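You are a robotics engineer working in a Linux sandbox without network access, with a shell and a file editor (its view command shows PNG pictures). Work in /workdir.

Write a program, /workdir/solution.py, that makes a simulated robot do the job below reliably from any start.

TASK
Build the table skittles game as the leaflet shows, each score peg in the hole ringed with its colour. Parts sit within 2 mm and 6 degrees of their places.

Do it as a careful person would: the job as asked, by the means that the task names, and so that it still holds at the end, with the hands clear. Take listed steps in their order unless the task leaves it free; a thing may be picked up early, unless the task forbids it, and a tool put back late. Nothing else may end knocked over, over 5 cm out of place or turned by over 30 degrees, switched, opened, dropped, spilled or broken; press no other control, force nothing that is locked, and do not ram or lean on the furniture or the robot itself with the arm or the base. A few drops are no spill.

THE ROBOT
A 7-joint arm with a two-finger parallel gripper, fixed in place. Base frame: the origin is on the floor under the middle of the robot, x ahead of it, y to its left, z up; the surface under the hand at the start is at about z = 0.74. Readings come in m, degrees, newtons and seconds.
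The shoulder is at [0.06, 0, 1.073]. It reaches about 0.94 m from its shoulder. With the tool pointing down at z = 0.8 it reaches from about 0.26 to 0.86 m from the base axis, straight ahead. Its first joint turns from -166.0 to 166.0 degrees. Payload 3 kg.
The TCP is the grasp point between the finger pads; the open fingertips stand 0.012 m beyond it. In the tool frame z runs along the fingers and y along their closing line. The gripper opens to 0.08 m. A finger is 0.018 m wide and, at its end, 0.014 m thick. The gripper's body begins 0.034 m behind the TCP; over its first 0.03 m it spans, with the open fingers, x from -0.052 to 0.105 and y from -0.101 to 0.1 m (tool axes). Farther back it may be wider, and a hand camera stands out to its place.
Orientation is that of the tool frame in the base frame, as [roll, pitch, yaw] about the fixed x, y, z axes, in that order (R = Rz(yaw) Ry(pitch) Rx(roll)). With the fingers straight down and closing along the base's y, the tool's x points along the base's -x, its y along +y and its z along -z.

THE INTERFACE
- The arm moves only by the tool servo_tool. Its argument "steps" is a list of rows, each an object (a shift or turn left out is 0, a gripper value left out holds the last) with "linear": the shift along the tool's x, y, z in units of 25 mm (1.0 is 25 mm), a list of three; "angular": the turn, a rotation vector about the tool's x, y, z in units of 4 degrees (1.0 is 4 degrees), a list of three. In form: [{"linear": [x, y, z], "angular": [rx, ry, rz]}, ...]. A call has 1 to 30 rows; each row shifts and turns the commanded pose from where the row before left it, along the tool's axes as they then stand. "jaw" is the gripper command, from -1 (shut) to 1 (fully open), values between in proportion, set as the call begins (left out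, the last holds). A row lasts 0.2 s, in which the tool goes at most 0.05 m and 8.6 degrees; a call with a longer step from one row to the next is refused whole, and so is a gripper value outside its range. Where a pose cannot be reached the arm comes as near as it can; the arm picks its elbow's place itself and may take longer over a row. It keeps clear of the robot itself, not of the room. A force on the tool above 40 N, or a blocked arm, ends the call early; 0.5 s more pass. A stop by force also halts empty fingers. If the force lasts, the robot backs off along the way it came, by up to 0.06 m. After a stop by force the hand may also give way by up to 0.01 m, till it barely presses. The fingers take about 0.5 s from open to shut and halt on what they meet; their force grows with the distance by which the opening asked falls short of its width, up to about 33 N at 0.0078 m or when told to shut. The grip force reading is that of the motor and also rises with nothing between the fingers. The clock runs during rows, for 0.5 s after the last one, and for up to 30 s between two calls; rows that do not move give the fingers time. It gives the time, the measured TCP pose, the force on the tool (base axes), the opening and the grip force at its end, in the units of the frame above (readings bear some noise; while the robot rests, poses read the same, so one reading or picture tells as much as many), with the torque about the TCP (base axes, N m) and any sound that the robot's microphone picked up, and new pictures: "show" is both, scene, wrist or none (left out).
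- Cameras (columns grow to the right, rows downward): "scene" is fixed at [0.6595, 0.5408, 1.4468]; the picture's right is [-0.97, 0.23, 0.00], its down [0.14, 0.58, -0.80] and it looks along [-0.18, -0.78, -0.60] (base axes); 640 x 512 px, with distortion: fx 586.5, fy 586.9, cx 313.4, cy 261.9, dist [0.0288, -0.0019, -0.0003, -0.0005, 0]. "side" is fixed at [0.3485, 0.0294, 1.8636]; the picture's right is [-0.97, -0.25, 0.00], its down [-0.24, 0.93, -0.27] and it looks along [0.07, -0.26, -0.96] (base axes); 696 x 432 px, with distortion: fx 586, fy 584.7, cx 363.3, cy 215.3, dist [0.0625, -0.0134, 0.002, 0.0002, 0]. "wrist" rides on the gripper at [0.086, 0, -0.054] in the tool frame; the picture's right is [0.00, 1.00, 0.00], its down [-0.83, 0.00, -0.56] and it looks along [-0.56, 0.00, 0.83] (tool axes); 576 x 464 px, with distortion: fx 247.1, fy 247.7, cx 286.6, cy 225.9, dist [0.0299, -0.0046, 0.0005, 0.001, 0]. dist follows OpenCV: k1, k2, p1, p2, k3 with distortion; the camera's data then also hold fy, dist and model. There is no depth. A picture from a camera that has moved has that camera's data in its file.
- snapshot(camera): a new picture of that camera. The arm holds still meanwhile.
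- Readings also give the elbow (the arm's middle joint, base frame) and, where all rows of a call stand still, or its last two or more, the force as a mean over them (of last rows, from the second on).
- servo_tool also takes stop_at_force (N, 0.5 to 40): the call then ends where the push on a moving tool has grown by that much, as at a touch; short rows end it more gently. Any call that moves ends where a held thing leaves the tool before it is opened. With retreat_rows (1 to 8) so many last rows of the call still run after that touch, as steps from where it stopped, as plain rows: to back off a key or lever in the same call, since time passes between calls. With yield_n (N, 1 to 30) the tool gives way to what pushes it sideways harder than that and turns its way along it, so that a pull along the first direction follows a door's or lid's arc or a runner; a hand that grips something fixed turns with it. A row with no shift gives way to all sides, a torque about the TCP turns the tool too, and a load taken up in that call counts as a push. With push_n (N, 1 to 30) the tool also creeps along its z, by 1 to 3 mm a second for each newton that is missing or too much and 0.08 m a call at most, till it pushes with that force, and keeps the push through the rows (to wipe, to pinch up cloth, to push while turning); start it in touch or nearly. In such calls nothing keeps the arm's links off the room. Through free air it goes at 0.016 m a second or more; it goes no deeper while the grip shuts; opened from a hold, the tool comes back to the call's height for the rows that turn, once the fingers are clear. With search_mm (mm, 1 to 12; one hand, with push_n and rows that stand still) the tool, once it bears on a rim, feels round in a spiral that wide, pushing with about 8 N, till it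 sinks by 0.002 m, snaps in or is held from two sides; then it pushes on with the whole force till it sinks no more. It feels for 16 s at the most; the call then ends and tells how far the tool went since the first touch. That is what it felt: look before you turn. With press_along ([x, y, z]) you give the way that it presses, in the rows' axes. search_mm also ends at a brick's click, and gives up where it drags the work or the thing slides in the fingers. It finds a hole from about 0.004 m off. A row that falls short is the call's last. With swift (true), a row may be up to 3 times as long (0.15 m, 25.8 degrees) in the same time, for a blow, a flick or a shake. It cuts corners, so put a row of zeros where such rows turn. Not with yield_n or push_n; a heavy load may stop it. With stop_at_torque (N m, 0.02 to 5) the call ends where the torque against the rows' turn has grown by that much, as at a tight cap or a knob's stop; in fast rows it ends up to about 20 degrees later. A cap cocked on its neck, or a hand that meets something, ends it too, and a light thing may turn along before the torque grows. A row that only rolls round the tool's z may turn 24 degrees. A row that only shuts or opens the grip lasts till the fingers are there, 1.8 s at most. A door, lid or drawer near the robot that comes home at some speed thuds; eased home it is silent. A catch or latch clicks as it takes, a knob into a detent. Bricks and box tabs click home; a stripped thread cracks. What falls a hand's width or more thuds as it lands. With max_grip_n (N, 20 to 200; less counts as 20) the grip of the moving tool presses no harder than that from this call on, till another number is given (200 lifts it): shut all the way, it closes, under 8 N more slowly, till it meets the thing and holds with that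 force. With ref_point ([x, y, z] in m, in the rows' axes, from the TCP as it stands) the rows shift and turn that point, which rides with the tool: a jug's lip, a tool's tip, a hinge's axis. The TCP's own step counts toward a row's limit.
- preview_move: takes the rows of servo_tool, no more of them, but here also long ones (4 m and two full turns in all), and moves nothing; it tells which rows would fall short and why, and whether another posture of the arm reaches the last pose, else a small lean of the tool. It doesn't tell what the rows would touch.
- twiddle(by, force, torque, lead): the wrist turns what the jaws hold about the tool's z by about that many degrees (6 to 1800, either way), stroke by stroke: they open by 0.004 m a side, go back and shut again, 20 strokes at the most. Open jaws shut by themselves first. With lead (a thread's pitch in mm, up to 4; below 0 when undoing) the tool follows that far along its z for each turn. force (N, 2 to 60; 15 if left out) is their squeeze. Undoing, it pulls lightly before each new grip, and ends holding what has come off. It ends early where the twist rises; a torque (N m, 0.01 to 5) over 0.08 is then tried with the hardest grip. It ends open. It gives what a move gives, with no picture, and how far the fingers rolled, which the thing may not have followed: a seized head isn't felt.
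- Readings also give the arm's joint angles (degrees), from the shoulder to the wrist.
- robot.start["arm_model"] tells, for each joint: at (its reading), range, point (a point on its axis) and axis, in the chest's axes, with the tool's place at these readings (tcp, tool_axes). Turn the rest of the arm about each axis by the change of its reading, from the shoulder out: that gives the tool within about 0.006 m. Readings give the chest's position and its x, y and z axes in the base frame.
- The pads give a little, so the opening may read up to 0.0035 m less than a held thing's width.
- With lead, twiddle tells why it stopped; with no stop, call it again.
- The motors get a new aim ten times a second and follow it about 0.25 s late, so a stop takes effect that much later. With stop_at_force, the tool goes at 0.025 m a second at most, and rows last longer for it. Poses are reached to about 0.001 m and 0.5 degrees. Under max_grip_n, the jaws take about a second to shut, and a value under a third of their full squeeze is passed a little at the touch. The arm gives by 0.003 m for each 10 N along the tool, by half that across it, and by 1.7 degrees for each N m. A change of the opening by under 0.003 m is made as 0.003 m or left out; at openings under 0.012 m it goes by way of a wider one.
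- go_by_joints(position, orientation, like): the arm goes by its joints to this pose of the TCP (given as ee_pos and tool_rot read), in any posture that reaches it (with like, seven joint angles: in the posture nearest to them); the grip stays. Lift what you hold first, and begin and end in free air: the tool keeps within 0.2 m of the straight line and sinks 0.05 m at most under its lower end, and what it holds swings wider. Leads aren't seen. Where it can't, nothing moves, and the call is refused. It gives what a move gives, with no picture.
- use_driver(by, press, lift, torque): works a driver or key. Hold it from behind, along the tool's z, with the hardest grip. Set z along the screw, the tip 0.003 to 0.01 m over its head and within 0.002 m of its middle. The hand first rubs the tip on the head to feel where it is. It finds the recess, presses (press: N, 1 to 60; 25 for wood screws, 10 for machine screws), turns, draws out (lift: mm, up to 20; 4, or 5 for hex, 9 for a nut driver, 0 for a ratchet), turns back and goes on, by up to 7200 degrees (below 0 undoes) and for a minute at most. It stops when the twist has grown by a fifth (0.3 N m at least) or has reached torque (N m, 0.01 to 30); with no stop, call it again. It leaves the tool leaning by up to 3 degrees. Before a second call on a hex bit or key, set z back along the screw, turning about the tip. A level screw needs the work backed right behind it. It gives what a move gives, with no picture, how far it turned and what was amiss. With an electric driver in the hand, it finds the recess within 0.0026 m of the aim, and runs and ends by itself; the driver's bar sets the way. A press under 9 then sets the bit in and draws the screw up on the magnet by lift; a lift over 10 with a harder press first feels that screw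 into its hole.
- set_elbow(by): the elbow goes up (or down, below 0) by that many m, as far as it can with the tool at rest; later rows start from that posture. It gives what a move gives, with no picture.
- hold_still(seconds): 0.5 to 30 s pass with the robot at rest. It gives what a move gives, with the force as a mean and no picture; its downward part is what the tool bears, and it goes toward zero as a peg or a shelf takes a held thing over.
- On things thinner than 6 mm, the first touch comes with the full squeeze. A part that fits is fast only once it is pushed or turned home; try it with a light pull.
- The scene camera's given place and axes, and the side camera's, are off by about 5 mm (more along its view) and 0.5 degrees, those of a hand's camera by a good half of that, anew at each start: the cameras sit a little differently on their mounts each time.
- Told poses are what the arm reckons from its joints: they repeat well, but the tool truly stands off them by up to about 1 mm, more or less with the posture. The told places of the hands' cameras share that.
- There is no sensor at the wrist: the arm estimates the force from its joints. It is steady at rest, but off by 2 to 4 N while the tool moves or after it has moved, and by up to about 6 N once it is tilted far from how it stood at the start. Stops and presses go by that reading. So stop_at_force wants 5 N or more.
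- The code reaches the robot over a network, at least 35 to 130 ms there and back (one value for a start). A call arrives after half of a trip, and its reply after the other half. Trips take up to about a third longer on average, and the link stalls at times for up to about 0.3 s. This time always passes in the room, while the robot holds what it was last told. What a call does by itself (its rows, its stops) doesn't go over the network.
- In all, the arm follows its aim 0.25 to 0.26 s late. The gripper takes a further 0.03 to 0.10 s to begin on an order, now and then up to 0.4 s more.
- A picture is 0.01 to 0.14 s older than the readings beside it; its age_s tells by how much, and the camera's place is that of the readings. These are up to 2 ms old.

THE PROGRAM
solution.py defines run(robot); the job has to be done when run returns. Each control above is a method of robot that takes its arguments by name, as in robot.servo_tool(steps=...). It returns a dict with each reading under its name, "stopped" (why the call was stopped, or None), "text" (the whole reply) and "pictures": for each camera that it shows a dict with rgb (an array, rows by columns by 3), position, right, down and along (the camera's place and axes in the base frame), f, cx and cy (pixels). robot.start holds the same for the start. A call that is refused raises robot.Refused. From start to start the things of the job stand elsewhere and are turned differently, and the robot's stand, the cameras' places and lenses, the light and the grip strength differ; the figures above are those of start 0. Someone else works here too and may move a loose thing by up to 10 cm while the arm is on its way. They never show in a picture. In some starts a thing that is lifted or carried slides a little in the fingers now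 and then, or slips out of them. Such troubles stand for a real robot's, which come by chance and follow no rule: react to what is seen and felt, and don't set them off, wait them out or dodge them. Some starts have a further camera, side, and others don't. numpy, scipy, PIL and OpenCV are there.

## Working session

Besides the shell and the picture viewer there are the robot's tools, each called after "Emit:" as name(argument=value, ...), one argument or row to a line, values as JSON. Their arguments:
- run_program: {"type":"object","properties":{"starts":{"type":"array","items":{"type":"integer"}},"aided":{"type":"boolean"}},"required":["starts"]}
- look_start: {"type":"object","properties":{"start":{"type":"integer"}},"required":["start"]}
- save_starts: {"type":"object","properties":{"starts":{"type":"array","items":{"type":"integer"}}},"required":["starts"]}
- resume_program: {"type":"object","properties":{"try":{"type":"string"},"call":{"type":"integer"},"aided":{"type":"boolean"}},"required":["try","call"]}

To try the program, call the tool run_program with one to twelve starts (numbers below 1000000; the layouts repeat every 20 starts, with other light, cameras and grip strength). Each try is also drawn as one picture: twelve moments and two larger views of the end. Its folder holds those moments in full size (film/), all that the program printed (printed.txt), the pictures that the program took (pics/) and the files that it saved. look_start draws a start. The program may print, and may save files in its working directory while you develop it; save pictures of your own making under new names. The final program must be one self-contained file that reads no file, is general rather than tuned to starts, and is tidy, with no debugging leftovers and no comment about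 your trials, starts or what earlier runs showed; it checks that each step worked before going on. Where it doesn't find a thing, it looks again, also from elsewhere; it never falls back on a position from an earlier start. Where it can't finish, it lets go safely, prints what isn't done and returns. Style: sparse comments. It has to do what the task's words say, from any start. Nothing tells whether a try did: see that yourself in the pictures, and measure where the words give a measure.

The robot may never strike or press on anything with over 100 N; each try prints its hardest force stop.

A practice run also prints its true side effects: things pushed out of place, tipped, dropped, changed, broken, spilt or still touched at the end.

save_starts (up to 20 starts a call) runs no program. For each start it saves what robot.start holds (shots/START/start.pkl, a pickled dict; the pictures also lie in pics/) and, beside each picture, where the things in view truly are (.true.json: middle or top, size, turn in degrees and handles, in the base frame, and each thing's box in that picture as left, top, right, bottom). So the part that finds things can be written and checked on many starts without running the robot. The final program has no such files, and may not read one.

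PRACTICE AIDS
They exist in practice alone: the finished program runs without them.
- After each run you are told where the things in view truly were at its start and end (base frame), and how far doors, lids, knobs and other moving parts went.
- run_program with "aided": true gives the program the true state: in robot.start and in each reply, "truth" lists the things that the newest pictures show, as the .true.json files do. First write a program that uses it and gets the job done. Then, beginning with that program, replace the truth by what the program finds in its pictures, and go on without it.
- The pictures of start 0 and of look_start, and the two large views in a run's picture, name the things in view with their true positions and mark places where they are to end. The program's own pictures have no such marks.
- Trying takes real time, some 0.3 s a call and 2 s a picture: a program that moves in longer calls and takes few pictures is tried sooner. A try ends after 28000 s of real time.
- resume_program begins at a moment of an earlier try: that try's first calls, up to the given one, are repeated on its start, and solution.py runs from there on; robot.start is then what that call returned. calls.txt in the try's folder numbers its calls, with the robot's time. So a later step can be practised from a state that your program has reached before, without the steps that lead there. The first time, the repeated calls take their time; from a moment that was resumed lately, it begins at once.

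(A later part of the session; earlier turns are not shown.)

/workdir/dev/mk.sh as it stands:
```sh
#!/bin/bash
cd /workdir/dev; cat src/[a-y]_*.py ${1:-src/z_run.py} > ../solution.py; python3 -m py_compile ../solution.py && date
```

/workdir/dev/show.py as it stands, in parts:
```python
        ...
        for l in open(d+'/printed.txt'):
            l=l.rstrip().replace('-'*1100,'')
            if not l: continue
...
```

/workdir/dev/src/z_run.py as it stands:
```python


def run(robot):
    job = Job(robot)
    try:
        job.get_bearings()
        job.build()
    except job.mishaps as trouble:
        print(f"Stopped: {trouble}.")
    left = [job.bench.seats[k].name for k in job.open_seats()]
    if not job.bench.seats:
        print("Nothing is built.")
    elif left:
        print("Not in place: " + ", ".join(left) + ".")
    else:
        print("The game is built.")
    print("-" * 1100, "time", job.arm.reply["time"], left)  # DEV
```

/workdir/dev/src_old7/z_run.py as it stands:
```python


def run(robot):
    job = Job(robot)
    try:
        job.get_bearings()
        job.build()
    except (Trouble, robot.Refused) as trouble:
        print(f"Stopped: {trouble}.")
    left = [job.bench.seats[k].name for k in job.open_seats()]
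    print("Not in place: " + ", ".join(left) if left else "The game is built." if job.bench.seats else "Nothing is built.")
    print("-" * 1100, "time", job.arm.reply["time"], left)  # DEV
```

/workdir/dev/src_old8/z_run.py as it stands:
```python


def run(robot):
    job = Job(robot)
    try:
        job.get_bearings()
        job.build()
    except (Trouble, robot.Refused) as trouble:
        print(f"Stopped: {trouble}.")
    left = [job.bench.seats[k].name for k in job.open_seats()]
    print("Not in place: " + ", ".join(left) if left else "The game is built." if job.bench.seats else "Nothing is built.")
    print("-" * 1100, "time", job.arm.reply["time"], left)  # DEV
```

Emit:
run_program(
  starts=[53,52,57],
)

```text
start 53: the program ran to its end; ended at 701 s after 350 calls; force stops 0; side effects: none; picture: runs/035_start53/film.png
truly, at the start (base frame, m): skittle table middle [0.378, 0.378, 0.758], turned -45.0 degrees; corner post middle [0.119, 0.658, 0.773], turned -129.0 degrees; corner post middle [0.183, 0.593, 0.773], turned -39.0 degrees; corner post middle [0.253, 0.569, 0.773], turned -100.0 degrees; corner post middle [0.275, 0.658, 0.773], turned 32.0 degrees; long rail middle [0.081, 0.463, 0.766], turned -45.0 degrees; short rail middle [0.141, 0.523, 0.766], turned -45.0 degrees; long rail middle [0.111, 0.493, 0.766], turned -45.0 degrees; short rail middle [0.142, 0.747, 0.754], turned 34.0 degrees; small skittle middle [0.577, 0.202, 0.78], turned -161.0 degrees; small skittle middle [0.565, 0.326, 0.78], turned 8.0 degrees; small skittle middle [0.753, 0.113, 0.771], turned 46.0 degrees; small skittle middle [0.634, 0.312, 0.771], turned 65.0 degrees; king skittle middle [0.486, 0.248, 0.786], turned 86.0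 degrees; small skittle middle [0.585, 0.089, 0.78], turned 123.0 degrees; small skittle middle [0.679, 0.091, 0.771], turned -77.0 degrees
truly, at the end (base frame, m): skittle table middle [0.386, 0.426, 0.758], turned -46.0 degrees; corner post middle [0.516, 0.407, 0.781], turned 134.0 degrees; corner post middle [0.255, 0.445, 0.781], turned -46.0 degrees; corner post middle [0.369, 0.557, 0.781], turned -135.0 degrees; corner post middle [0.402, 0.295, 0.781], turned 44.0 degrees; long rail middle [0.329, 0.37, 0.781], turned -46.0 degrees; short rail middle [0.313, 0.501, 0.781], turned -135.0 degrees; long rail middle [0.443, 0.482, 0.781], turned -46.0 degrees; short rail middle [0.459, 0.351, 0.781], turned 45.0 degrees; small skittle middle [0.577, 0.202, 0.78], turned -161.0 degrees; small skittle middle [0.565, 0.326, 0.78], turned 8.0 degrees; small skittle middle [0.753, 0.113, 0.771], turned 46.0 degrees; small skittle middle [0.634, 0.312, 0.771], turned 65.0 degrees; king skittle middle [0.404, 0.409, 0.801], turned -99.0 degrees; small skittle middle [0.585, 0.089, 0.78], turned 123.0 degrees; small skittle middle [0.679, 0.091, 0.771], turned -77.0 degrees
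.1 0.2 -0.0|0.95 244) b(0.2 -0.1 -0.0|0.90 210) 0.5 0.4 0.4 0.7 0.5 0.6 0.4  end[ 0.1  0.4 -0.1] F0 b(-0.4 -0.3 0.1|0.99 222) lo(0.7 q0.69 m0.96)
5 515s long rail [-271. -150.   26.] p0 L0 aim(0.4 q0.66) t[ 0.1 -0.4 -0.4] w7.6 h(-0.0 -0.0 0.0 q0.73/0.73) b(0.1 0.2 -0.2|0.95 244) b(-0.1 -0.1 -0.0|1.00 208) 0.5 0.4 0.4 0.5 0.4  end[-0.2  0.6 -0.1] F0 b(0.1 0.4 0.1|0.95 224) lo(0.7 q0.56 m0.97)
6 554s short rail [-270.  -66.   26.] p0 L0 aim(0.3 q0.65) t[ 0.  -0.1  0.3] w7.6 h(0.2 0.0 0.1 q0.69/0.82) b(-0.1 0.1 0.0|1.00 257) b(0.2 -0.5 -0.0|0.99 209) 0.4 0.6 0.3  end[-0.2  0.1  0.1] F1 b(-0.0 0.0 -0.0|0.98 233) sh(0.6 q0.90 m0.94)
7 589s short rail [-428.   93.   14.] p0 L0 aim(0.2 q0.68) t[ 0.1  0.3 -0.1] w7.6 h(0.4 0.0 0.2 q0.82/0.83) b(-0.1 -0.3 0.1|1.00 213) b(0.2 0.4 -0.1|0.98 186) 0.6 0.5 0.7 0.5 0.6 0.5 0.5  end[ 0.  -0.3  4.6] F2 SEARCH[ 1.1 -3.7 -0.6] b(1.0 -1.2 -0.4|0.98 212) sh(1.0 q0.93 m0.99)
8 645s king [168. -16.  46.] p0 L0 aim(0.3 q0.95) t[-0.4 -0.   0.1] w13.9 h(-0.1 0.1 -0.4 q0.96/0.96) b(-0.1 0.3 0.0|0.95 257) b(0.1 -0.4 -0.0|0.93 254) 0.5 0.7 0.8 0.8 0.9 0.9 1.1 0.6  end[ 0.   0.7 -0.1] F1 b(-0.3 0.3 -0.0|1.00 227) ki(0.9 q0.91 m0.99)
   audit b(0.4 0.0 0.0|0.97 936) lo(0.7 q0.73 m0.86) lo(0.9 q0.70 m0.86) sh(1.8 q0.72 m0.82) sh(1.2 q0.66 m0.85) po(0.7 q0.54 m0.75) po(0.9 q0.56 m0.70) po(1.2 q0.53 m0.75) po(0.8 q0.58 m0.74) ki(0.5 q0.85 m0.94)

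-------------------------------------------------------------------------------------------------------------------------------------------------------------------------------------------------------------------------------------------------------------------------------------------------------------------------------------------------------------------------------------------------------------------------------------------------------------------------------------------------------------------------------------------------------------------------------------------------------------------------------------------------------------------------------------------------------------------------------------------------------------------------------------------------------------------------------------------------------------------------------------------------------------------------------------------------------------------------------------------------------------------------------------------------------------------------------------------------------------------------------------------- time 700.9 []

start 52: the program ran to its end; ended at 918 s after 441 calls; force stops 0; side effects: none; picture: runs/035_start52/film.png
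truly, at the start (base frame, m): skittle table middle [0.414, -0.272, 0.758], turned -135.0 degrees; corner post middle [0.759, -0.058, 0.773], turned 173.0 degrees; corner post middle [0.723, -0.083, 0.773], turned -142.0 degrees; corner post middle [0.62, -0.084, 0.773], turned -94.0 degrees; corner post middle [0.69, -0.221, 0.751], turned 36.0 degrees; long rail middle [0.499, 0.025, 0.766], turned -135.0 degrees; short rail middle [0.707, -0.003, 0.763], turned 42.0 degrees; long rail middle [0.528, -0.005, 0.766], turned -135.0 degrees; short rail middle [0.588, -0.064, 0.766], turned -135.0 degrees; small skittle middle [0.066, -0.536, 0.771], turned -57.0 degrees; small skittle middle [0.224, -0.351, 0.78], turned -135.0 degrees; small skittle middle [0.165, -0.665, 0.749], turned 144.0 degrees; small skittle middle [0.099, -0.656, 0.749], turned -74.0 degrees; king skittle middle [0.254, -0.374, 0.786], turned 54.0 degrees; small skittle middle [0.08, -0.416, 0.78], turned 34.0 degrees; small skittle middle [0.066, -0.375, 0.78], turned 67.0 degrees
truly, at the end (base frame, m): skittle table middle [0.354, -0.214, 0.758], turned -135.0 degrees; corner post middle [0.485, -0.196, 0.781], turned 135.0 degrees; corner post middle [0.224, -0.232, 0.781], turned -45.0 degrees; corner post middle [0.337, -0.345, 0.781], turned 45.0 degrees; corner post middle [0.372, -0.083, 0.781], turned -135.0 degrees; long rail middle [0.297, -0.158, 0.781], turned -135.0 degrees; short rail middle [0.429, -0.14, 0.781], turned 135.0 degrees; long rail middle [0.411, -0.27, 0.781], turned -135.0 degrees; short rail middle [0.281, -0.289, 0.781], turned 135.0 degrees; small skittle middle [0.066, -0.536, 0.771], turned -57.0 degrees; small skittle middle [0.224, -0.351, 0.78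], turned -135.0 degrees; small skittle middle [0.165, -0.665, 0.749], turned 144.0 degrees; small skittle middle [0.099, -0.656, 0.749], turned -74.0 degrees; king skittle middle [0.337, -0.232, 0.801], turned 72.0 degrees; small skittle middle [0.08, -0.416, 0.78], turned 34.0 degrees; small skittle middle [0.066, -0.375, 0.78], turned 67.0 degrees
g rail [-270. -108.   26.] p0 L0 aim(0.3 q0.64) t[0.  0.  0.1] w7.6 h(-0.0 0.1 -0.2 q0.64/0.65) b(0.0 -0.2 -0.0|1.00 242) b(-0.1 0.3 0.0|0.96 204) 0.3  end[0.3 0.2 0.5] F7 b(0.1 0.0 -0.0|0.99 225) lo(0.7 q0.66 m0.89)
5 760s long rail [-270. -150.   25.] p25 L25 aim(0.2 q0.70) t[0.4 0.2 0.9] w7.6 h(-0.0 0.0 0.0 q0.82/0.82) b(-0.1 -0.0 -0.0|0.99 252) b(0.1 -0.1 0.0|0.96 233) 0.4 0.3 0.9 0.5 0.6 0.3  end[ 0.6  0.  -0.8] F3 b(0.1 -0.0 0.0|1.00 242) lo(1.3 q0.73 m0.95)
6 799s short rail [-398.   17.   23.] p0 L0 aim(0.3 q0.56) t[ 0.1 -0.2 -0. ] w7.6 h(0.4 0.1 -0.2 q0.60/0.65) b(-0.2 0.1 -0.0|0.99 251) b(0.3 0.2 0.0|1.00 197) 0.3  end[-0.2  0.6  0.2] F4 b(0.2 -0.3 0.0|0.99 218) sh(0.7 q0.61 m0.90)
7 832s short rail [-270.  -24.   26.] p0 L0 aim(0.4 q0.66) t[-0.4  0.3 -0.5] w7.6 h(0.2 0.0 -0.0 q0.79/0.79) b(-0.2 0.1 0.0|1.00 208) b(-0.1 0.1 0.0|0.99 182) 0.3 0.3  end[-0.1 -0.1  0.2] F1 b(0.1 -0.1 -0.0|0.97 190) sh(0.2 q0.91 m0.97)
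8 870s king [185. -41.  46.] p0 L0 aim(0.2 q0.91) t[-0.  -0.2 -0.4] w13.7 h(-0.0 0.1 -0.3 q0.89/0.92) b(-0.2 0.2 -0.1|0.95 257) b(0.0 0.0 0.0|0.92 253) 0.3 0.2  end[ 0.2 -0.  -0.2] F-1 b(-0.2 -0.1 -0.1|1.00 226) ki(0.4 q0.88 m0.98)
   audit b(0.3 -0.0 0.1|0.99 939) lo(0.7 q0.63 m0.80) lo(0.7 q0.61 m0.81) sh(0.5 q0.71 m0.89) sh(0.2 q0.69 m0.84) po(1.0 q0.51 m0.69) po(0.5 q0.56 m0.73) po(0.6 q0.50 m0.70) ki(0.5 q0.85 m0.99) po(0.8 q0.53 m0.68)

-------------------------------------------------------------------------------------------------------------------------------------------------------------------------------------------------------------------------------------------------------------------------------------------------------------------------------------------------------------------------------------------------------------------------------------------------------------------------------------------------------------------------------------------------------------------------------------------------------------------------------------------------------------------------------------------------------------------------------------------------------------------------------------------------------------------------------------------------------------------------------------------------------------------------------------------------------------------------------------------------------------------------------------------------------------------------------------------------------------------------------------------- time 918.3 []

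start 57: the program ran to its end; ended at 855 s after 413 calls; force stops 0; side effects: none; picture: runs/035_start57/film.png
truly, at the start (base frame, m): skittle table middle [0.308, 0.449, 0.758], turned -45.0 degrees; corner post middle [-0.057, 0.703, 0.751], turned -144.0 degrees; corner post middle [0.064, 0.828, 0.764], turned -2.0 degrees; corner post middle [0.012, 0.688, 0.773], turned 150.0 degrees; corner post middle [0.219, 0.686, 0.773], turned -158.0 degrees; long rail middle [0.011, 0.534, 0.766], turned -45.0 degrees; short rail middle [0.07, 0.593, 0.766], turned -45.0 degrees; long rail middle [0.04, 0.564, 0.766], turned -45.0 degrees; short rail middle [0.1, 0.623, 0.766], turned -45.0 degrees; small skittle middle [0.542, 0.245, 0.78], turned -135.0 degrees; small skittle middle [0.211, 0.295, 0.78], turned 90.0 degrees; small skittle middle [0.358, 0.171, 0.78], turned -4.0 degrees; small skittle middle [0.51, 0.275, 0.78], turned 85.0 degrees; king skittle middle [0.519, 0.379, 0.786], turned -113.0 degrees; small skittle middle [0.652, 0.356, 0.749], turned -46.0 degrees; small skittle middle [0.43, 0.254, 0.78], turned 174.0 degrees
truly, at the end (base frame, m): skittle table middle [0.321, 0.453, 0.758], turned -46.0 degrees; corner post middle [0.336, 0.322, 0.781], turned 44.0 degrees; corner post middle [0.19, 0.473, 0.781], turned -46.0 degrees; corner post middle [0.452, 0.433, 0.781], turned 134.0 degrees; corner post middle [0.305, 0.584, 0.781], turned -136.0 degrees; long rail middle [0.263, 0.397, 0.781], turned -46.0 degrees; short rail middle [0.248, 0.529, 0.781], turned 44.0 degrees; long rail middle [0.378, 0.509, 0.781], turned -46.0 degrees; short rail middle [0.394, 0.378, 0.781], turned 44.0 degrees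; small skittle middle [0.542, 0.245, 0.78], turned -135.0 degrees; small skittle middle [0.211, 0.295, 0.78], turned 90.0 degrees; small skittle middle [0.358, 0.171, 0.78], turned -4.0 degrees; small skittle middle [0.51, 0.275, 0.78], turned 85.0 degrees; king skittle middle [0.338, 0.435, 0.801], turned -35.0 degrees; small skittle middle [0.652, 0.356, 0.749], turned -46.0 degrees; small skittle middle [0.43, 0.254, 0.78], turned 174.0 degrees
.7 q0.64) t[ 0.1 -0.3 -0.1] w7.5 h(0.0 -0.0 -0.2 q0.70/0.71) b(-0.4 -0.2 0.0|0.97 244) b(-0.0 0.0 0.0|0.99 207) 0.6 0.4 0.5 0.5 0.9 0.7 0.4  end[ 0.1  0.2 -0.1] F1 b(0.2 -0.0 0.0|1.00 233) lo(0.5 q0.59 m0.93)
5 698s long rail [-270. -150.   26.] p0 L0 aim(0.7 q0.69) t[-0.4  0.  -0.5] w7.5 h(0.0 0.0 0.1 q0.65/0.66) b(0.2 -0.1 -0.0|0.91 243) b(-0.3 0.2 -0.0|0.84 208) 0.4 0.3  end[ 0.4  0.2 -0.4] F1 b(-0.0 0.0 -0.0|0.90 221) lo(1.1 q0.65 m0.99)
6 731s short rail [-270.  -67.   26.] p0 L0 aim(0.4 q0.66) t[ 0.3 -0.2  0.2] w7.5 h(0.1 0.1 -0.0 q0.61/0.69) b(0.2 -0.2 0.0|0.99 252) b(-0.3 0.4 0.1|0.98 195) 0.5 0.4 0.2  end[-0.1  0.1  0.3] F1 b(0.2 -0.3 0.0|1.00 220) sh(0.4 q0.72 m0.94)
7 766s short rail [-270.  -24.   26.] p0 L0 aim(0.9 q0.69) t[0.2 0.3 0.4] w7.5 h(-0.1 0.0 0.1 q0.63/0.69) b(0.5 0.4 -0.1|0.93 214) b(-0.4 0.2 0.0|0.91 184) 0.4 0.2  end[0.2 0.4 0.2] F2 b(0.1 -0.4 -0.0|0.97 200) sh(0.9 q0.71 m0.95)
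8 808s king [199. 100.  46.] p0 L0 aim(0.2 q0.91) t[-0.5 -0.2  0.1] w14.1 h(0.1 0.2 -0.2 q0.96/0.96) b(-0.1 0.1 0.1|0.96 257) b(-0.1 0.1 -0.0|0.95 252) 0.5 0.4 0.7 0.6 0.6 0.5 1.0 0.8  end[-0.2  0.3 -0.5] F1 b(0.1 0.1 -0.0|1.00 234) ki(1.1 q0.90 m0.96)
   audit b(0.1 -0.3 0.0|0.99 938) lo(0.7 q0.74 m0.89) lo(0.6 q0.77 m0.93) sh(0.7 q0.77 m0.87) sh(0.4 q0.69 m0.90) po(1.2 q0.50 m0.77) po(0.8 q0.54 m0.70) po(0.5 q0.55 m0.76) po(0.5 q0.59 m0.75) ki(0.7 q0.84 m0.97)

-------------------------------------------------------------------------------------------------------------------------------------------------------------------------------------------------------------------------------------------------------------------------------------------------------------------------------------------------------------------------------------------------------------------------------------------------------------------------------------------------------------------------------------------------------------------------------------------------------------------------------------------------------------------------------------------------------------------------------------------------------------------------------------------------------------------------------------------------------------------------------------------------------------------------------------------------------------------------------------------------------------------------------------------------------------------------------------------------------------------------------------------- time 855.1 []
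```

```bash
cd /workdir; python3 dev/show.py 035_ | cut -c1-230; grep -h "DRAW" runs/035*/printed.txt | cut -c1-200
```

```text
== 035_start52
 mat [0.22 0.2 0 0 0 0.02] [-0.22 -0.2 0 0 0 -0.02]
 found [('post', ([-232., 158., 11]), 90, 0.69), ('skittle', ([493., 48., 9]), 94, 0.71), ('skittle', ([455., 101., 9]), 94, 0.53)] {}
shove None [-0.17 121.87 26.51]
shove None [0.11 24.43 26.87] [-0.57 2.97 1.4 ]
 TRAVEL stopped in row 3: the held thing left the tool [-3.14 183.91 -7.34 -0.16 0.07 -61.62] [-6.9 28.1 -5.1 109.4 3.8 42.7 -30.8] [-27.73 16.64 0 128.04 0.01 35.23 17.27]
Trouble: stopped in row 3: the held thing left the tool.
0 152s post [-353 85 33] p0 L0 [stopped in row 3: the held thing left the tool; the commande]
 shifted long rail [-270.14 -107.88 23 ] [-270.32 -108.37 26.28] 3.3558727595178897 0.7610656501117127
 found [('post', ([-285., 73., 20]), 90, 0.69)] {}
 audit b(-0.3 -2.3 -0.3|0.14 1476)
0 275s post [-396 93 33] p0 L0 0.3 end[0.2 0.2 9.3] SEARCH[0.4 -0.2 0.2]
2 397s post [-232 158 11] p90 L0 down-0.3
2 455s post [-181 69 20] p45 L44 down0.0
2 514s post [-160 101 33] p12 L11
 inspect post [-285 73 20] t90.0 q0.66 moved 57.3 sure 0.55
3 575s post [-285 73 20] p90 L0 down0.2
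3 626s post [-180 85 20] p45 L45 down0.3
3 687s post [-179 100 33] p12 L12
5 760s long rail [-270 -150 25] p25 L25
 time 918.3 []
== 035_start53
 mat [0.23 0.32 0 0 0 -0.01] [-0.23 -0.32 0 0 0 0.01]
shove None [-0.32 -121.73 25.11]
shove None [-0.35 -46.35 25.87] [0.78 -3.75 -1.7 ]
Trouble: the board is not where it was.
0 148s post [-290 13 33] p0 L0 b(0.1 -0.4 0.0|0.13 189) b(2.2 4.1 0.6|0.12 192) down-0.1
 audit b(0.2 3.8 -1.1|0.11 1468)
 audit DRAW post [-31 -23] F[3 2 -2]
7 589s short rail [-428 93 14] p0 L0 0.5 end[0 -0.3 4.6] SEARCH[1.1 -3.7 -0.6]
 time 700.9 []
== 035_start57
 mat [0.13 0.39 0 0 0 0.01] [-0.13 -0.39 0 0 0 -0.01]
 found [('post', ([-437., -79., 11]), 90, 0.74), ('skittle', ([309., 178., 9]), 94, 0.67), ('top', ([285., 103., 27]), 49, 0.46)] {}
shove None [0.24 -121.42 25.5 ]
shove None [-0.1 -46.18 25.96] [-1.06 -0.64 1.3 ]
Trouble: the board is not where it was.
0 153s post [-230 104 33] p0 L0 b(-0.2 0.3 0.1|0.21 187) b(2.7 1.2 0.3|0.20 186) down-0.2
 audit b(-0.9 1.2 -0.5|0.18 1470)
2 343s post [-440 95 24] p12 L12
3 414s post [-438 -79 11] p90 L0 down-0.4
 inspect post [360 -80 20] t90.0 q0.79 moved 0.0 sure 0.16
3 469s post [360 -80 20] p55 L35 down-0.4
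3 518s post [378 -80 33] p0 L0 0.8 end[0.5 0.2 8.8] SEARCH[1.8 -4.5 -1.1] b(-0.0 -0.6 -0.0|0.13 78) b(2.9 -3.2 -0.7|0.86 97)
 posture [0 3 5 -0 0 -1] [37 23 34 130 -24 33 -46] [72 19 0 131 0 31 -62] [70 19 2 131 -1 31 -61]
 audit DRAW post [-30 -22] F[2 4 -1]
 audit DRAW post [34 -27] F[-4 5 4]
 time 855.1 []
   audit t[-0.7 -0.  -0. ] w21.7 DRAW post [-31. -23.] F[ 3.  2. -2.] w21.7 b(0.6 -0.3 -0.3|1.00 1029) po(0.6 q0.53 m0.75) po(0.7 q0.54 m0.75) po(0.4 q0.50 m0.75) po(0.3 q0.58 m0.76)
   audit t[0.2 0.2 0.1] w21.9 DRAW post [-30. -22.] F[ 2.  4. -1.] w21.9 b(0.7 -0.3 -0.3|1.00 1028) po(0.4 q0.51 m0.77) po(1.0 q0.57 m0.78) po(0.6 q0.49 m0.72) po(0.8 q0.60 m0.80)
   audit t[-0.6 -0.1 -0.5] w21.9 DRAW post [ 34. -27.] F[-4.  5.  4.] w21.9 b(-0.6 0.6 0.1|0.99 1024) po(0.4 q0.51 m0.77) po(0.5 q0.58 m0.78) po(0.6 q0.50 m0.73) po(0.6 q0.59 m0.77)
```

```bash
cd /workdir; python3 dev/final.py; cp solution.py dev/final_a.py; cp -r dev/src dev/src_old9; sed -i 's/"-" \* 1100/"-" * 1500/' dev/src/z_run.py; sed -i "s/'-'\*1100/'-'*1500/" dev/show.py; dev/mk.sh
```

```text
unused ['_', 'run']
undefined []
self attrs never set []
2041 lines; long: []
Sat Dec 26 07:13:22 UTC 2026
```

Emit:
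run_program(
  starts=[60,61,62,63,64,65,66,67,68,69,70,71],
)

```text
start 60: the program ran to its end; ended at 1363 s after 679 calls; force stops 0; side effects: none; picture: runs/036_start60/film.png
truly, at the start (base frame, m): skittle table middle [0.414, -0.272, 0.758], turned -135.0 degrees; corner post middle [0.79, -0.016, 0.764], turned 18.0 degrees; corner post middle [0.672, 0.014, 0.773], turned 140.0 degrees; corner post middle [0.624, -0.162, 0.773], turned 133.0 degrees; corner post middle [0.617, -0.235, 0.773], turned 82.0 degrees; long rail middle [0.499, 0.025, 0.766], turned -135.0 degrees; short rail middle [0.686, -0.044, 0.763], turned 46.0 degrees; long rail middle [0.528, -0.005, 0.766], turned -135.0 degrees; short rail middle [0.588, -0.064, 0.766], turned -135.0 degrees; small skittle middle [0.156, -0.322, 0.78], turned -163.0 degrees; small skittle middle [0.257, -0.404, 0.78], turned 66.0 degrees; small skittle middle [0.12, -0.591, 0.771], turned 107.0 degrees; small skittle middle [0.011, -0.493, 0.771], turned 180.0 degrees; king skittle middle [0.207, -0.311, 0.786], turned 67.0 degrees; small skittle middle [0.175, -0.633, 0.771], turned -109.0 degrees; small skittle middle [0.187, -0.38, 0.78], turned 30.0 degrees
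truly, at the end (base frame, m): skittle table middle [0.414, -0.272, 0.758], turned -135.0 degrees; corner post middle [0.431, -0.142, 0.781], turned -135.0 degrees; corner post middle [0.283, -0.29, 0.781], turned -45.0 degrees; corner post middle [0.396, -0.404, 0.781], turned 45.0 degrees; corner post middle [0.544, -0.255, 0.781], turned 135.0 degrees; long rail middle [0.357, -0.216, 0.781], turned -135.0 degrees; short rail middle [0.488, -0.198, 0.781], turned 135.0 degrees; long rail middle [0.47, -0.329, 0.781], turned -135.0 degrees; short rail middle [0.34, -0.347, 0.781], turned 135.0 degrees; small skittle middle [0.358, -0.329, 0.795], turned 130.0 degrees; small skittle middle [0.358, -0.29, 0.795], turned -88.0 degrees; small skittle middle [0.396, -0.252, 0.795], turned 32.0 degrees; small skittle middle [0.434, -0.328, 0.795], turned -123.0 degrees; king skittle middle [0.396, -0.29, 0.801], turned -88.0 degrees; small skittle middle [0.434, -0.252, 0.795], turned -9.0 degrees; small skittle middle [0.396, -0.328, 0.795], turned 61.0 degrees
  1.2 -0.2] F2 b(-0.3 0.2 0.0|0.97 60) bl(1.1 q0.63 m0.87)
18 1278s red peg [190.  60.  39.] p0 L0 aim(0.1 q0.74) t[-0.3  0.2  0.1] w10.9 h(0.1 0.0 0.3 q0.82/0.84) b(0.5 0.4 0.0|0.99 95) b(-0.3 0.1 0.0|0.96 84) 0.4 0.5 0.8 0.4  end[-0.1  0.3 -0. ] F2 b(0.2 -0.2 -0.1|1.00 76) re(1.2 q0.64 m0.77)
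19 1314s top [282.  10.  35.] p0 L0 aim(0.2 q0.63) t[0.2 0.  0.1] w9.2 h(0.3 0.2 0.2 q0.70/0.70) b(-0.2 0.2 -0.0|1.00 104) b(-0.2 -0.1 -0.0|0.99 77) 0.4 0.4 0.5 0.3  end[ 0.2 -0.2 -0.6] F-1 b(0.3 0.1 0.0|1.00 95) to(0.8 q0.64 m0.79)
   audit b(-0.3 -0.1 0.0|1.00 290) lo(0.6 q0.67 m0.83) lo(0.8 q0.68 m0.87) sh(0.8 q0.74 m0.84) sh(0.8 q0.62 m0.87) po(0.6 q0.59 m0.76) po(0.7 q0.53 m0.77) po(0.6 q0.58 m0.76) ki(0.7 q0.81 m0.95) sk(0.6 q0.49 m0.86) sk(0.7 q0.52 m0.83) sk(0.2 q0.47 m0.83) sk(0.9 q0.52 m0.85) sk(0.7 q0.60 m0.91) sk(0.6 q0.50 m0.83) sk(0.5 q0.58 m0.90) sk(0.7 q0.51 m0.91) bl(0.8 q0.51 m0.73) re(0.4 q0.54 m0.83) to(0.6 q0.66 m0.78) po(0.4 q0.57 m0.73)

The game is built.
------------------------------------------------------------------------------------------------------------------------------------------------------------------------------------------------------------------------------------------------------------------------------------------------------------------------------------------------------------------------------------------------------------------------------------------------------------------------------------------------------------------------------------------------------------------------------------------------------------------------------------------------------------------------------------------------------------------------------------------------------------------------------------------------------------------------------------------------------------------------------------------------------------------------------------------------------------------------------------------------------------------------------------------------------------------------------------------------------------------------------------------------------------------------------------------------------------------------------------------------------------------------------------------------------------------------------------------------------------------------------------------------------------------------------------------------------------------------------------------------------------------------------------------------------------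 time 1362.9 []

start 61: the program ran to its end; ended at 1982 s after 875 calls; force stops 0; side effects: none; picture: runs/036_start61/film.png
truly, at the start (base frame, m): skittle table middle [0.585, 0.25, 0.758], turned -90.0 degrees; corner post middle [0.611, 0.591, 0.773], turned 160.0 degrees; corner post middle [0.53, 0.608, 0.773], turned 91.0 degrees; corner post middle [0.689, 0.518, 0.773], turned -160.0 degrees; corner post middle [0.707, 0.603, 0.773], turned -141.0 degrees; long rail middle [0.435, 0.52, 0.766], turned -90.0 degrees; short rail middle [0.62, 0.679, 0.759], turned -32.0 degrees; long rail middle [0.477, 0.52, 0.766], turned -90.0 degrees; short rail middle [0.561, 0.52, 0.766], turned -90.0 degrees; small skittle middle [0.405, -0.091, 0.78], turned 104.0 degrees; small skittle middle [0.526, 0.072, 0.78], turned -151.0 degrees; small skittle middle [0.504, -0.062, 0.78], turned -59.0 degrees; small skittle middle [0.62, -0.045, 0.78], turned -3.0 degrees; king skittle middle [0.679, 0.048, 0.786], turned -60.0 degrees; small skittle middle [0.548, -0.194, 0.771], turned 110.0 degrees; small skittle middle [0.406, -0.138, 0.78], turned 174.0 degrees
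truly, at the end (base frame, m): skittle table middle [0.582, 0.249, 0.758], turned -89.0 degrees; corner post middle [0.664, 0.145, 0.781], turned 91.0 degrees; corner post middle [0.661, 0.355, 0.781], turned -179.0 degrees; corner post middle [0.5, 0.353, 0.781], turned -90.0 degrees; corner post middle [0.503, 0.143, 0.781], turned 1.0 degrees; long rail middle [0.662, 0.249, 0.781], turned -89.0 degrees; short rail middle [0.583, 0.144, 0.781], turned 1.0 degrees; long rail middle [0.501, 0.248, 0.781], turned -89.0 degrees; short rail middle [0.58, 0.354, 0.781], turned 1.0 degrees; small skittle middle [0.609, 0.197, 0.795], turned -77.0 degrees; small skittle middle [0.528, 0.223, 0.795], turned -154.0 degrees; small skittle middle [0.583, 0.17, 0.795], turned 46.0 degrees; small skittle middle [0.555, 0.25, 0.795], turned 106.0 degrees; king skittle middle [0.582, 0.224, 0.801], turned -137.0 degrees; small skittle middle [0.609, 0.251, 0.795], turned -154.0 degrees; small skittle middle [0.555, 0.197, 0.795], turned -125.0 degrees
s red peg [190.  60.  39.] p0 L0 aim(0.3 q0.82) t[ 0.1 -0.1 -1. ] w11.0 h(0.1 0.0 0.1 q0.78/0.87) b(0.0 0.1 0.0|1.00 100) b(-0.1 -0.1 0.0|0.96 90) 0.5 0.5 0.4 0.5 0.5 0.3  end[-0.5  0.2 -0.6] F2 b(0.1 0.2 0.0|0.99 80) re(0.6 q0.68 m0.77)
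   inspect top [ 390. -136.   27.] t49.0 q0.67 moved 1.3 sure 0.00
19 1929s top [ 390. -136.   27.] p0 L48 aim(0.3 q0.62) t[0.4 0.2 0.9] w9.4 h(0.1 0.1 -0.1 q0.61/0.67) b(-0.1 -0.3 -0.1|0.97 99) b(-0.0 0.2 0.0|0.95 73) 0.2  end[ 0.2  0.4 -0.4] F4 b(0.1 -0.0 0.0|0.98 87) to(0.9 q0.60 m0.88)
   audit b(-0.0 -0.0 0.0|1.00 311) lo(0.6 q0.73 m0.90) lo(1.2 q0.68 m0.89) sh(1.3 q0.64 m0.83) po(0.8 q0.66 m0.80) po(0.3 q0.63 m0.78) po(0.5 q0.54 m0.78) ki(0.5 q0.90 m0.98) sk(0.5 q0.37 m0.80) sk(0.4 q0.46 m0.85) sk(0.4 q0.40 m0.82) sk(0.3 q0.44 m0.87) sk(0.4 q0.39 m0.78) sk(0.9 q0.47 m0.83) sk(0.8 q0.42 m0.71) bl(0.4 q0.44 m0.70) re(0.5 q0.55 m0.79) po(0.4 q0.59 m0.73) sh(0.5 q0.77 m0.87) sk(0.6 q0.62 m0.91) to(0.6 q0.58 m0.73)

The game is built.
------------------------------------------------------------------------------------------------------------------------------------------------------------------------------------------------------------------------------------------------------------------------------------------------------------------------------------------------------------------------------------------------------------------------------------------------------------------------------------------------------------------------------------------------------------------------------------------------------------------------------------------------------------------------------------------------------------------------------------------------------------------------------------------------------------------------------------------------------------------------------------------------------------------------------------------------------------------------------------------------------------------------------------------------------------------------------------------------------------------------------------------------------------------------------------------------------------------------------------------------------------------------------------------------------------------------------------------------------------------------------------------------------------------------------------------------------------------------------------------------------------------------------------------------------------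 time 1982.0 []

start 62: the program ran to its end; ended at 1402 s after 622 calls; force stops 0; side effects: none; picture: runs/036_start62/film.png
truly, at the start (base frame, m): skittle table middle [0.308, 0.449, 0.758], turned -45.0 degrees; corner post middle [0.046, 0.793, 0.764], turned 120.0 degrees; corner post middle [0.018, 0.722, 0.773], turned -70.0 degrees; corner post middle [0.203, 0.685, 0.773], turned -41.0 degrees; corner post middle [0.107, 0.39, 0.773], turned -122.0 degrees; long rail middle [0.011, 0.534, 0.766], turned -45.0 degrees; short rail middle [0.07, 0.593, 0.766], turned -45.0 degrees; long rail middle [0.04, 0.564, 0.766], turned -45.0 degrees; short rail middle [0.105, 0.728, 0.763], turned -129.0 degrees; small skittle middle [0.501, 0.021, 0.771], turned 32.0 degrees; small skittle middle [0.366, 0.232, 0.78], turned -56.0 degrees; small skittle middle [0.627, 0.159, 0.771], turned -66.0 degrees; small skittle middle [0.624, 0.221, 0.78], turned 27.0 degrees; king skittle middle [0.419, 0.326, 0.786], turned 55.0 degrees; small skittle middle [0.619, 0.306, 0.78], turned 78.0 degrees; small skittle middle [0.543, 0.163, 0.78], turned -106.0 degrees
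truly, at the end (base frame, m): skittle table middle [0.308, 0.449, 0.758], turned -45.0 degrees; corner post middle [0.438, 0.432, 0.781], turned 135.0 degrees; corner post middle [0.29, 0.58, 0.781], turned -135.0 degrees; corner post middle [0.177, 0.467, 0.781], turned -45.0 degrees; corner post middle [0.325, 0.319, 0.781], turned 45.0 degrees; long rail middle [0.251, 0.393, 0.781], turned -45.0 degrees; short rail middle [0.234, 0.524, 0.781], turned 45.0 degrees; long rail middle [0.364, 0.506, 0.781], turned -45.0 degrees; short rail middle [0.381, 0.375, 0.781], turned -135.0 degrees; small skittle middle [0.325, 0.394, 0.795], turned 95.0 degrees; small skittle middle [0.363, 0.432, 0.795], turned -120.0 degrees; small skittle middle [0.287, 0.432, 0.795], turned 34.0 degrees; small skittle middle [0.287, 0.47, 0.795], turned 79.0 degrees; king skittle middle [0.326, 0.432, 0.801], turned 141.0 degrees; small skittle middle [0.325, 0.47, 0.795], turned -22.0 degrees; small skittle middle [0.364, 0.47, 0.795], turned 154.0 degrees
(0.1 -0.1 0.0|1.00 79) bl(0.3 q0.29 m0.67)
18 1302s red peg [190.  60.  39.] p0 L0 aim(0.3 q0.83) t[-0.3  0.2 -0.3] w10.7 h(0.2 -0.0 0.5 q0.87/0.90) b(0.1 0.2 -0.0|1.00 106) b(-0.1 0.0 -0.0|0.93 30) 0.4 0.4 0.5 0.3  end[ 0.1  0.3 10. ] F-1 SEARCH[ 0.7 -0.4 -2.5] b(-0.2 0.1 0.1|0.98 53) re(0.5 q0.43 m0.73)
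19 1358s top [ 283. -113.   35.] p0 L0 aim(0.6 q0.57) t[0.1 0.3 0.3] w9.3 h(0.2 0.1 0.1 q0.76/0.75) b(0.0 -0.2 -0.1|0.99 105) b(0.3 0.3 0.0|0.96 75) 0.2  end[ 0.  -0.1 -0.3] F1 b(-0.2 0.0 0.1|0.96 89) to(0.4 q0.61 m0.76)
   audit b(-0.2 -0.0 -0.0|0.99 297) lo(1.1 q0.69 m0.85) lo(0.9 q0.70 m0.87) sh(0.5 q0.64 m0.88) sh(1.5 q0.71 m0.82) po(0.7 q0.61 m0.79) po(0.6 q0.56 m0.82) po(0.8 q0.60 m0.79) po(0.8 q0.58 m0.73) ki(0.6 q0.88 m0.98) sk(0.4 q0.39 m0.83) sk(0.7 q0.44 m0.85) sk(0.6 q0.33 m0.77) sk(0.4 q0.37 m0.82) sk(0.6 q0.39 m0.88) sk(0.3 q0.34 m0.87) sk(0.4 q0.46 m0.87) bl(0.9 q0.48 m0.74) re(0.8 q0.56 m0.77) to(0.5 q0.61 m0.79) sk(0.2 q0.40 m0.82)

The game is built.
------------------------------------------------------------------------------------------------------------------------------------------------------------------------------------------------------------------------------------------------------------------------------------------------------------------------------------------------------------------------------------------------------------------------------------------------------------------------------------------------------------------------------------------------------------------------------------------------------------------------------------------------------------------------------------------------------------------------------------------------------------------------------------------------------------------------------------------------------------------------------------------------------------------------------------------------------------------------------------------------------------------------------------------------------------------------------------------------------------------------------------------------------------------------------------------------------------------------------------------------------------------------------------------------------------------------------------------------------------------------------------------------------------------------------------------------------------------------------------------------------------------------------------------------------------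 time 1401.9 []

start 63: the program ran to its end; ended at 1302 s after 658 calls; force stops 0; side effects: none; picture: runs/036_start63/film.png
truly, at the start (base frame, m): skittle table middle [0.343, 0.414, 0.758], turned -45.0 degrees; corner post middle [0.048, 0.743, 0.764], turned -77.0 degrees; corner post middle [0.156, 0.68, 0.773], turned 32.0 degrees; corner post middle [0.022, 0.576, 0.773], turned -75.0 degrees; corner post middle [0.287, 0.635, 0.773], turned -132.0 degrees; long rail middle [-0.005, 0.51, 0.763], turned 140.0 degrees; short rail middle [0.105, 0.558, 0.766], turned -45.0 degrees; long rail middle [0.07, 0.68, 0.763], turned -133.0 degrees; short rail middle [0.173, 0.579, 0.763], turned -29.0 degrees; small skittle middle [0.622, 0.262, 0.78], turned -56.0 degrees; small skittle middle [0.575, 0.343, 0.78], turned -35.0 degrees; small skittle middle [0.573, 0.117, 0.78], turned 83.0 degrees; small skittle middle [0.569, 0.214, 0.78], turned -179.0 degrees; king skittle middle [0.456, 0.286, 0.786], turned -137.0 degrees; small skittle middle [0.602, 0.185, 0.78], turned 153.0 degrees; small skittle middle [0.51, 0.146, 0.78], turned -36.0 degrees
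truly, at the end (base frame, m): skittle table middle [0.343, 0.413, 0.758], turned -45.0 degrees; corner post middle [0.212, 0.431, 0.781], turned -45.0 degrees; corner post middle [0.474, 0.395, 0.781], turned 135.0 degrees; corner post middle [0.36, 0.282, 0.781], turned 46.0 degrees; corner post middle [0.326, 0.544, 0.781], turned -135.0 degrees; long rail middle [0.286, 0.357, 0.781], turned 135.0 degrees; short rail middle [0.268, 0.487, 0.781], turned 45.0 degrees; long rail middle [0.4, 0.47, 0.781], turned -45.0 degrees; short rail middle [0.417, 0.339, 0.781], turned 45.0 degrees; small skittle middle [0.399, 0.433, 0.795], turned 23.0 degrees; small skittle middle [0.322, 0.433, 0.795], turned -163.0 degrees; small skittle middle [0.322, 0.357, 0.795], turned 134.0 degrees; small skittle middle [0.36, 0.433, 0.795], turned 137.0 degrees; king skittle middle [0.361, 0.395, 0.801], turned 117.0 degrees; small skittle middle [0.322, 0.395, 0.795], turned 88.0 degrees; small skittle middle [0.361, 0.357, 0.795], turned -155.0 degrees
0.1 0.0 -0.0|1.00 86) bl(0.7 q0.35 m0.72)
18 1211s red peg [190.  59.  38.] p0 L0 aim(0.3 q0.76) t[-0.2 -0.1 -0.7] w10.6 h(0.0 -0.0 0.0 q0.62/0.67) b(0.0 -0.5 0.0|0.98 105) b(0.2 0.9 0.0|0.90 86) 0.4 0.5 0.4 0.7 0.8 0.6 0.7 0.7  end[ 0.  -0.2 -0.1] F-0 b(-0.0 -0.4 -0.0|0.94 82) re(0.9 q0.71 m0.84)
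19 1253s top [427.   9.  26.] p0 L0 aim(0.1 q0.77) t[-0.  -0.3 -0.1] w8.7 h(0.6 0.5 0.2 q0.75/0.77) b(-0.5 -0.1 0.0|0.93 107) b(0.0 0.1 0.1|0.94 74) 0.7 0.7 0.3  end[-0.2  0.4 -0. ] F2 b(-0.2 -0.2 -0.1|0.95 96) to(0.8 q0.68 m0.76)
   audit b(0.3 -0.0 0.0|1.00 292) lo(0.4 q0.61 m0.75) lo(0.6 q0.64 m0.81) sh(0.9 q0.72 m0.82) sh(1.2 q0.62 m0.88) po(0.6 q0.59 m0.77) po(0.6 q0.57 m0.75) po(1.1 q0.61 m0.75) po(0.5 q0.55 m0.78) ki(0.3 q0.81 m0.96) sk(0.4 q0.58 m0.87) sk(0.6 q0.49 m0.86) sk(0.9 q0.58 m0.90) sk(0.9 q0.45 m0.82) sk(0.5 q0.52 m0.84) sk(0.4 q0.54 m0.88) sk(0.9 q0.49 m0.86) sk(0.6 q0.48 m0.79) bl(2.4 q0.46 m0.70) re(0.3 q0.52 m0.79) to(0.7 q0.66 m0.78)

The game is built.
------------------------------------------------------------------------------------------------------------------------------------------------------------------------------------------------------------------------------------------------------------------------------------------------------------------------------------------------------------------------------------------------------------------------------------------------------------------------------------------------------------------------------------------------------------------------------------------------------------------------------------------------------------------------------------------------------------------------------------------------------------------------------------------------------------------------------------------------------------------------------------------------------------------------------------------------------------------------------------------------------------------------------------------------------------------------------------------------------------------------------------------------------------------------------------------------------------------------------------------------------------------------------------------------------------------------------------------------------------------------------------------------------------------------------------------------------------------------------------------------------------------------------------------------------------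 time 1301.6 []

start 64: the program ran to its end; ended at 1535 s after 737 calls; force stops 0; side effects: none; picture: runs/036_start64/film.png
truly, at the start (base frame, m): skittle table middle [0.52, 0.237, 0.758], turned -45.0 degrees; corner post middle [0.205, 0.458, 0.773], turned -55.0 degrees; corner post middle [0.402, 0.493, 0.773], turned 26.0 degrees; corner post middle [0.173, 0.323, 0.773], turned 142.0 degrees; corner post middle [0.533, 0.471, 0.751], turned 123.0 degrees; long rail middle [0.33, 0.438, 0.763], turned 140.0 degrees; short rail middle [0.282, 0.381, 0.766], turned -45.0 degrees; long rail middle [0.252, 0.351, 0.766], turned -45.0 degrees; short rail middle [0.289, 0.583, 0.754], turned 47.0 degrees; small skittle middle [0.759, -0.074, 0.78], turned -138.0 degrees; small skittle middle [0.631, 0.054, 0.78], turned 71.0 degrees; small skittle middle [0.706, -0.087, 0.78], turned 77.0 degrees; small skittle middle [0.733, -0.173, 0.771], turned -45.0 degrees; king skittle middle [0.662, 0.132, 0.786], turned -122.0 degrees; small skittle middle [0.707, -0.028, 0.78], turned -21.0 degrees; small skittle middle [0.704, 0.065, 0.78], turned 38.0 degrees
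truly, at the end (base frame, m): skittle table middle [0.52, 0.237, 0.758], turned -45.0 degrees; corner post middle [0.65, 0.219, 0.781], turned 135.0 degrees; corner post middle [0.502, 0.368, 0.781], turned -135.0 degrees; corner post middle [0.389, 0.255, 0.781], turned -45.0 degrees; corner post middle [0.537, 0.106, 0.781], turned 45.0 degrees; long rail middle [0.576, 0.294, 0.781], turned -45.0 degrees; short rail middle [0.446, 0.312, 0.781], turned -135.0 degrees; long rail middle [0.463, 0.18, 0.781], turned 135.0 degrees; short rail middle [0.594, 0.163, 0.781], turned 45.0 degrees; small skittle middle [0.499, 0.22, 0.795], turned 166.0 degrees; small skittle middle [0.576, 0.258, 0.795], turned 31.0 degrees; small skittle middle [0.576, 0.219, 0.795], turned -56.0 degrees; small skittle middle [0.5, 0.181, 0.795], turned 0.0 degrees; king skittle middle [0.538, 0.22, 0.801], turned 126.0 degrees; small skittle middle [0.499, 0.257, 0.795], turned 75.0 degrees; small skittle middle [0.537, 0.181, 0.795], turned 76.0 degrees
0|0.96 80) bl(1.4 q0.65 m0.81)
18 1423s red peg [190.  59.  39.] p0 L0 aim(0.6 q0.82) t[ 0.4 -0.3 -0.3] w10.8 h(0.2 0.2 0.3 q0.86/0.82) b(-0.3 -0.4 0.1|1.00 108) b(0.2 0.3 0.0|0.99 79) 0.7 0.8 0.8 0.9 1.0 1.0 1.0 1.1  end[ 0.1  0.1 -0.2] F-1 b(0.1 0.0 -0.0|0.99 78) re(0.5 q0.56 m0.72)
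19 1475s top [296. 117.  35.] p0 L0 aim(0.4 q0.58) t[0.1 0.  0.4] w9.4 h(0.2 0.1 0.0 q0.68/0.65) b(0.2 -0.1 0.0|1.00 101) b(-0.3 -0.1 -0.0|0.96 72) 0.4 0.7 1.2 0.9 1.1 1.0 0.4  end[-0.2 -0.1 -0.2] F2 b(-0.1 0.1 0.1|0.96 98) to(1.0 q0.57 m0.78)
   audit b(0.2 0.2 -0.1|0.97 291) lo(0.6 q0.55 m0.79) lo(0.7 q0.69 m0.85) sh(0.7 q0.63 m0.84) sh(1.4 q0.62 m0.83) po(0.4 q0.56 m0.74) po(0.7 q0.63 m0.77) po(0.5 q0.62 m0.79) ki(0.7 q0.80 m0.98) sk(0.9 q0.49 m0.79) sk(0.6 q0.61 m0.85) sk(0.9 q0.44 m0.79) sk(0.4 q0.54 m0.84) sk(0.6 q0.48 m0.86) sk(0.8 q0.45 m0.76) sk(0.5 q0.56 m0.85) sk(0.7 q0.50 m0.73) bl(0.5 q0.47 m0.72) re(0.6 q0.39 m0.76) to(0.9 q0.66 m0.78) po(0.9 q0.54 m0.76)

The game is built.
------------------------------------------------------------------------------------------------------------------------------------------------------------------------------------------------------------------------------------------------------------------------------------------------------------------------------------------------------------------------------------------------------------------------------------------------------------------------------------------------------------------------------------------------------------------------------------------------------------------------------------------------------------------------------------------------------------------------------------------------------------------------------------------------------------------------------------------------------------------------------------------------------------------------------------------------------------------------------------------------------------------------------------------------------------------------------------------------------------------------------------------------------------------------------------------------------------------------------------------------------------------------------------------------------------------------------------------------------------------------------------------------------------------------------------------------------------------------------------------------------------------------------------------------------------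 time 1535.4 []

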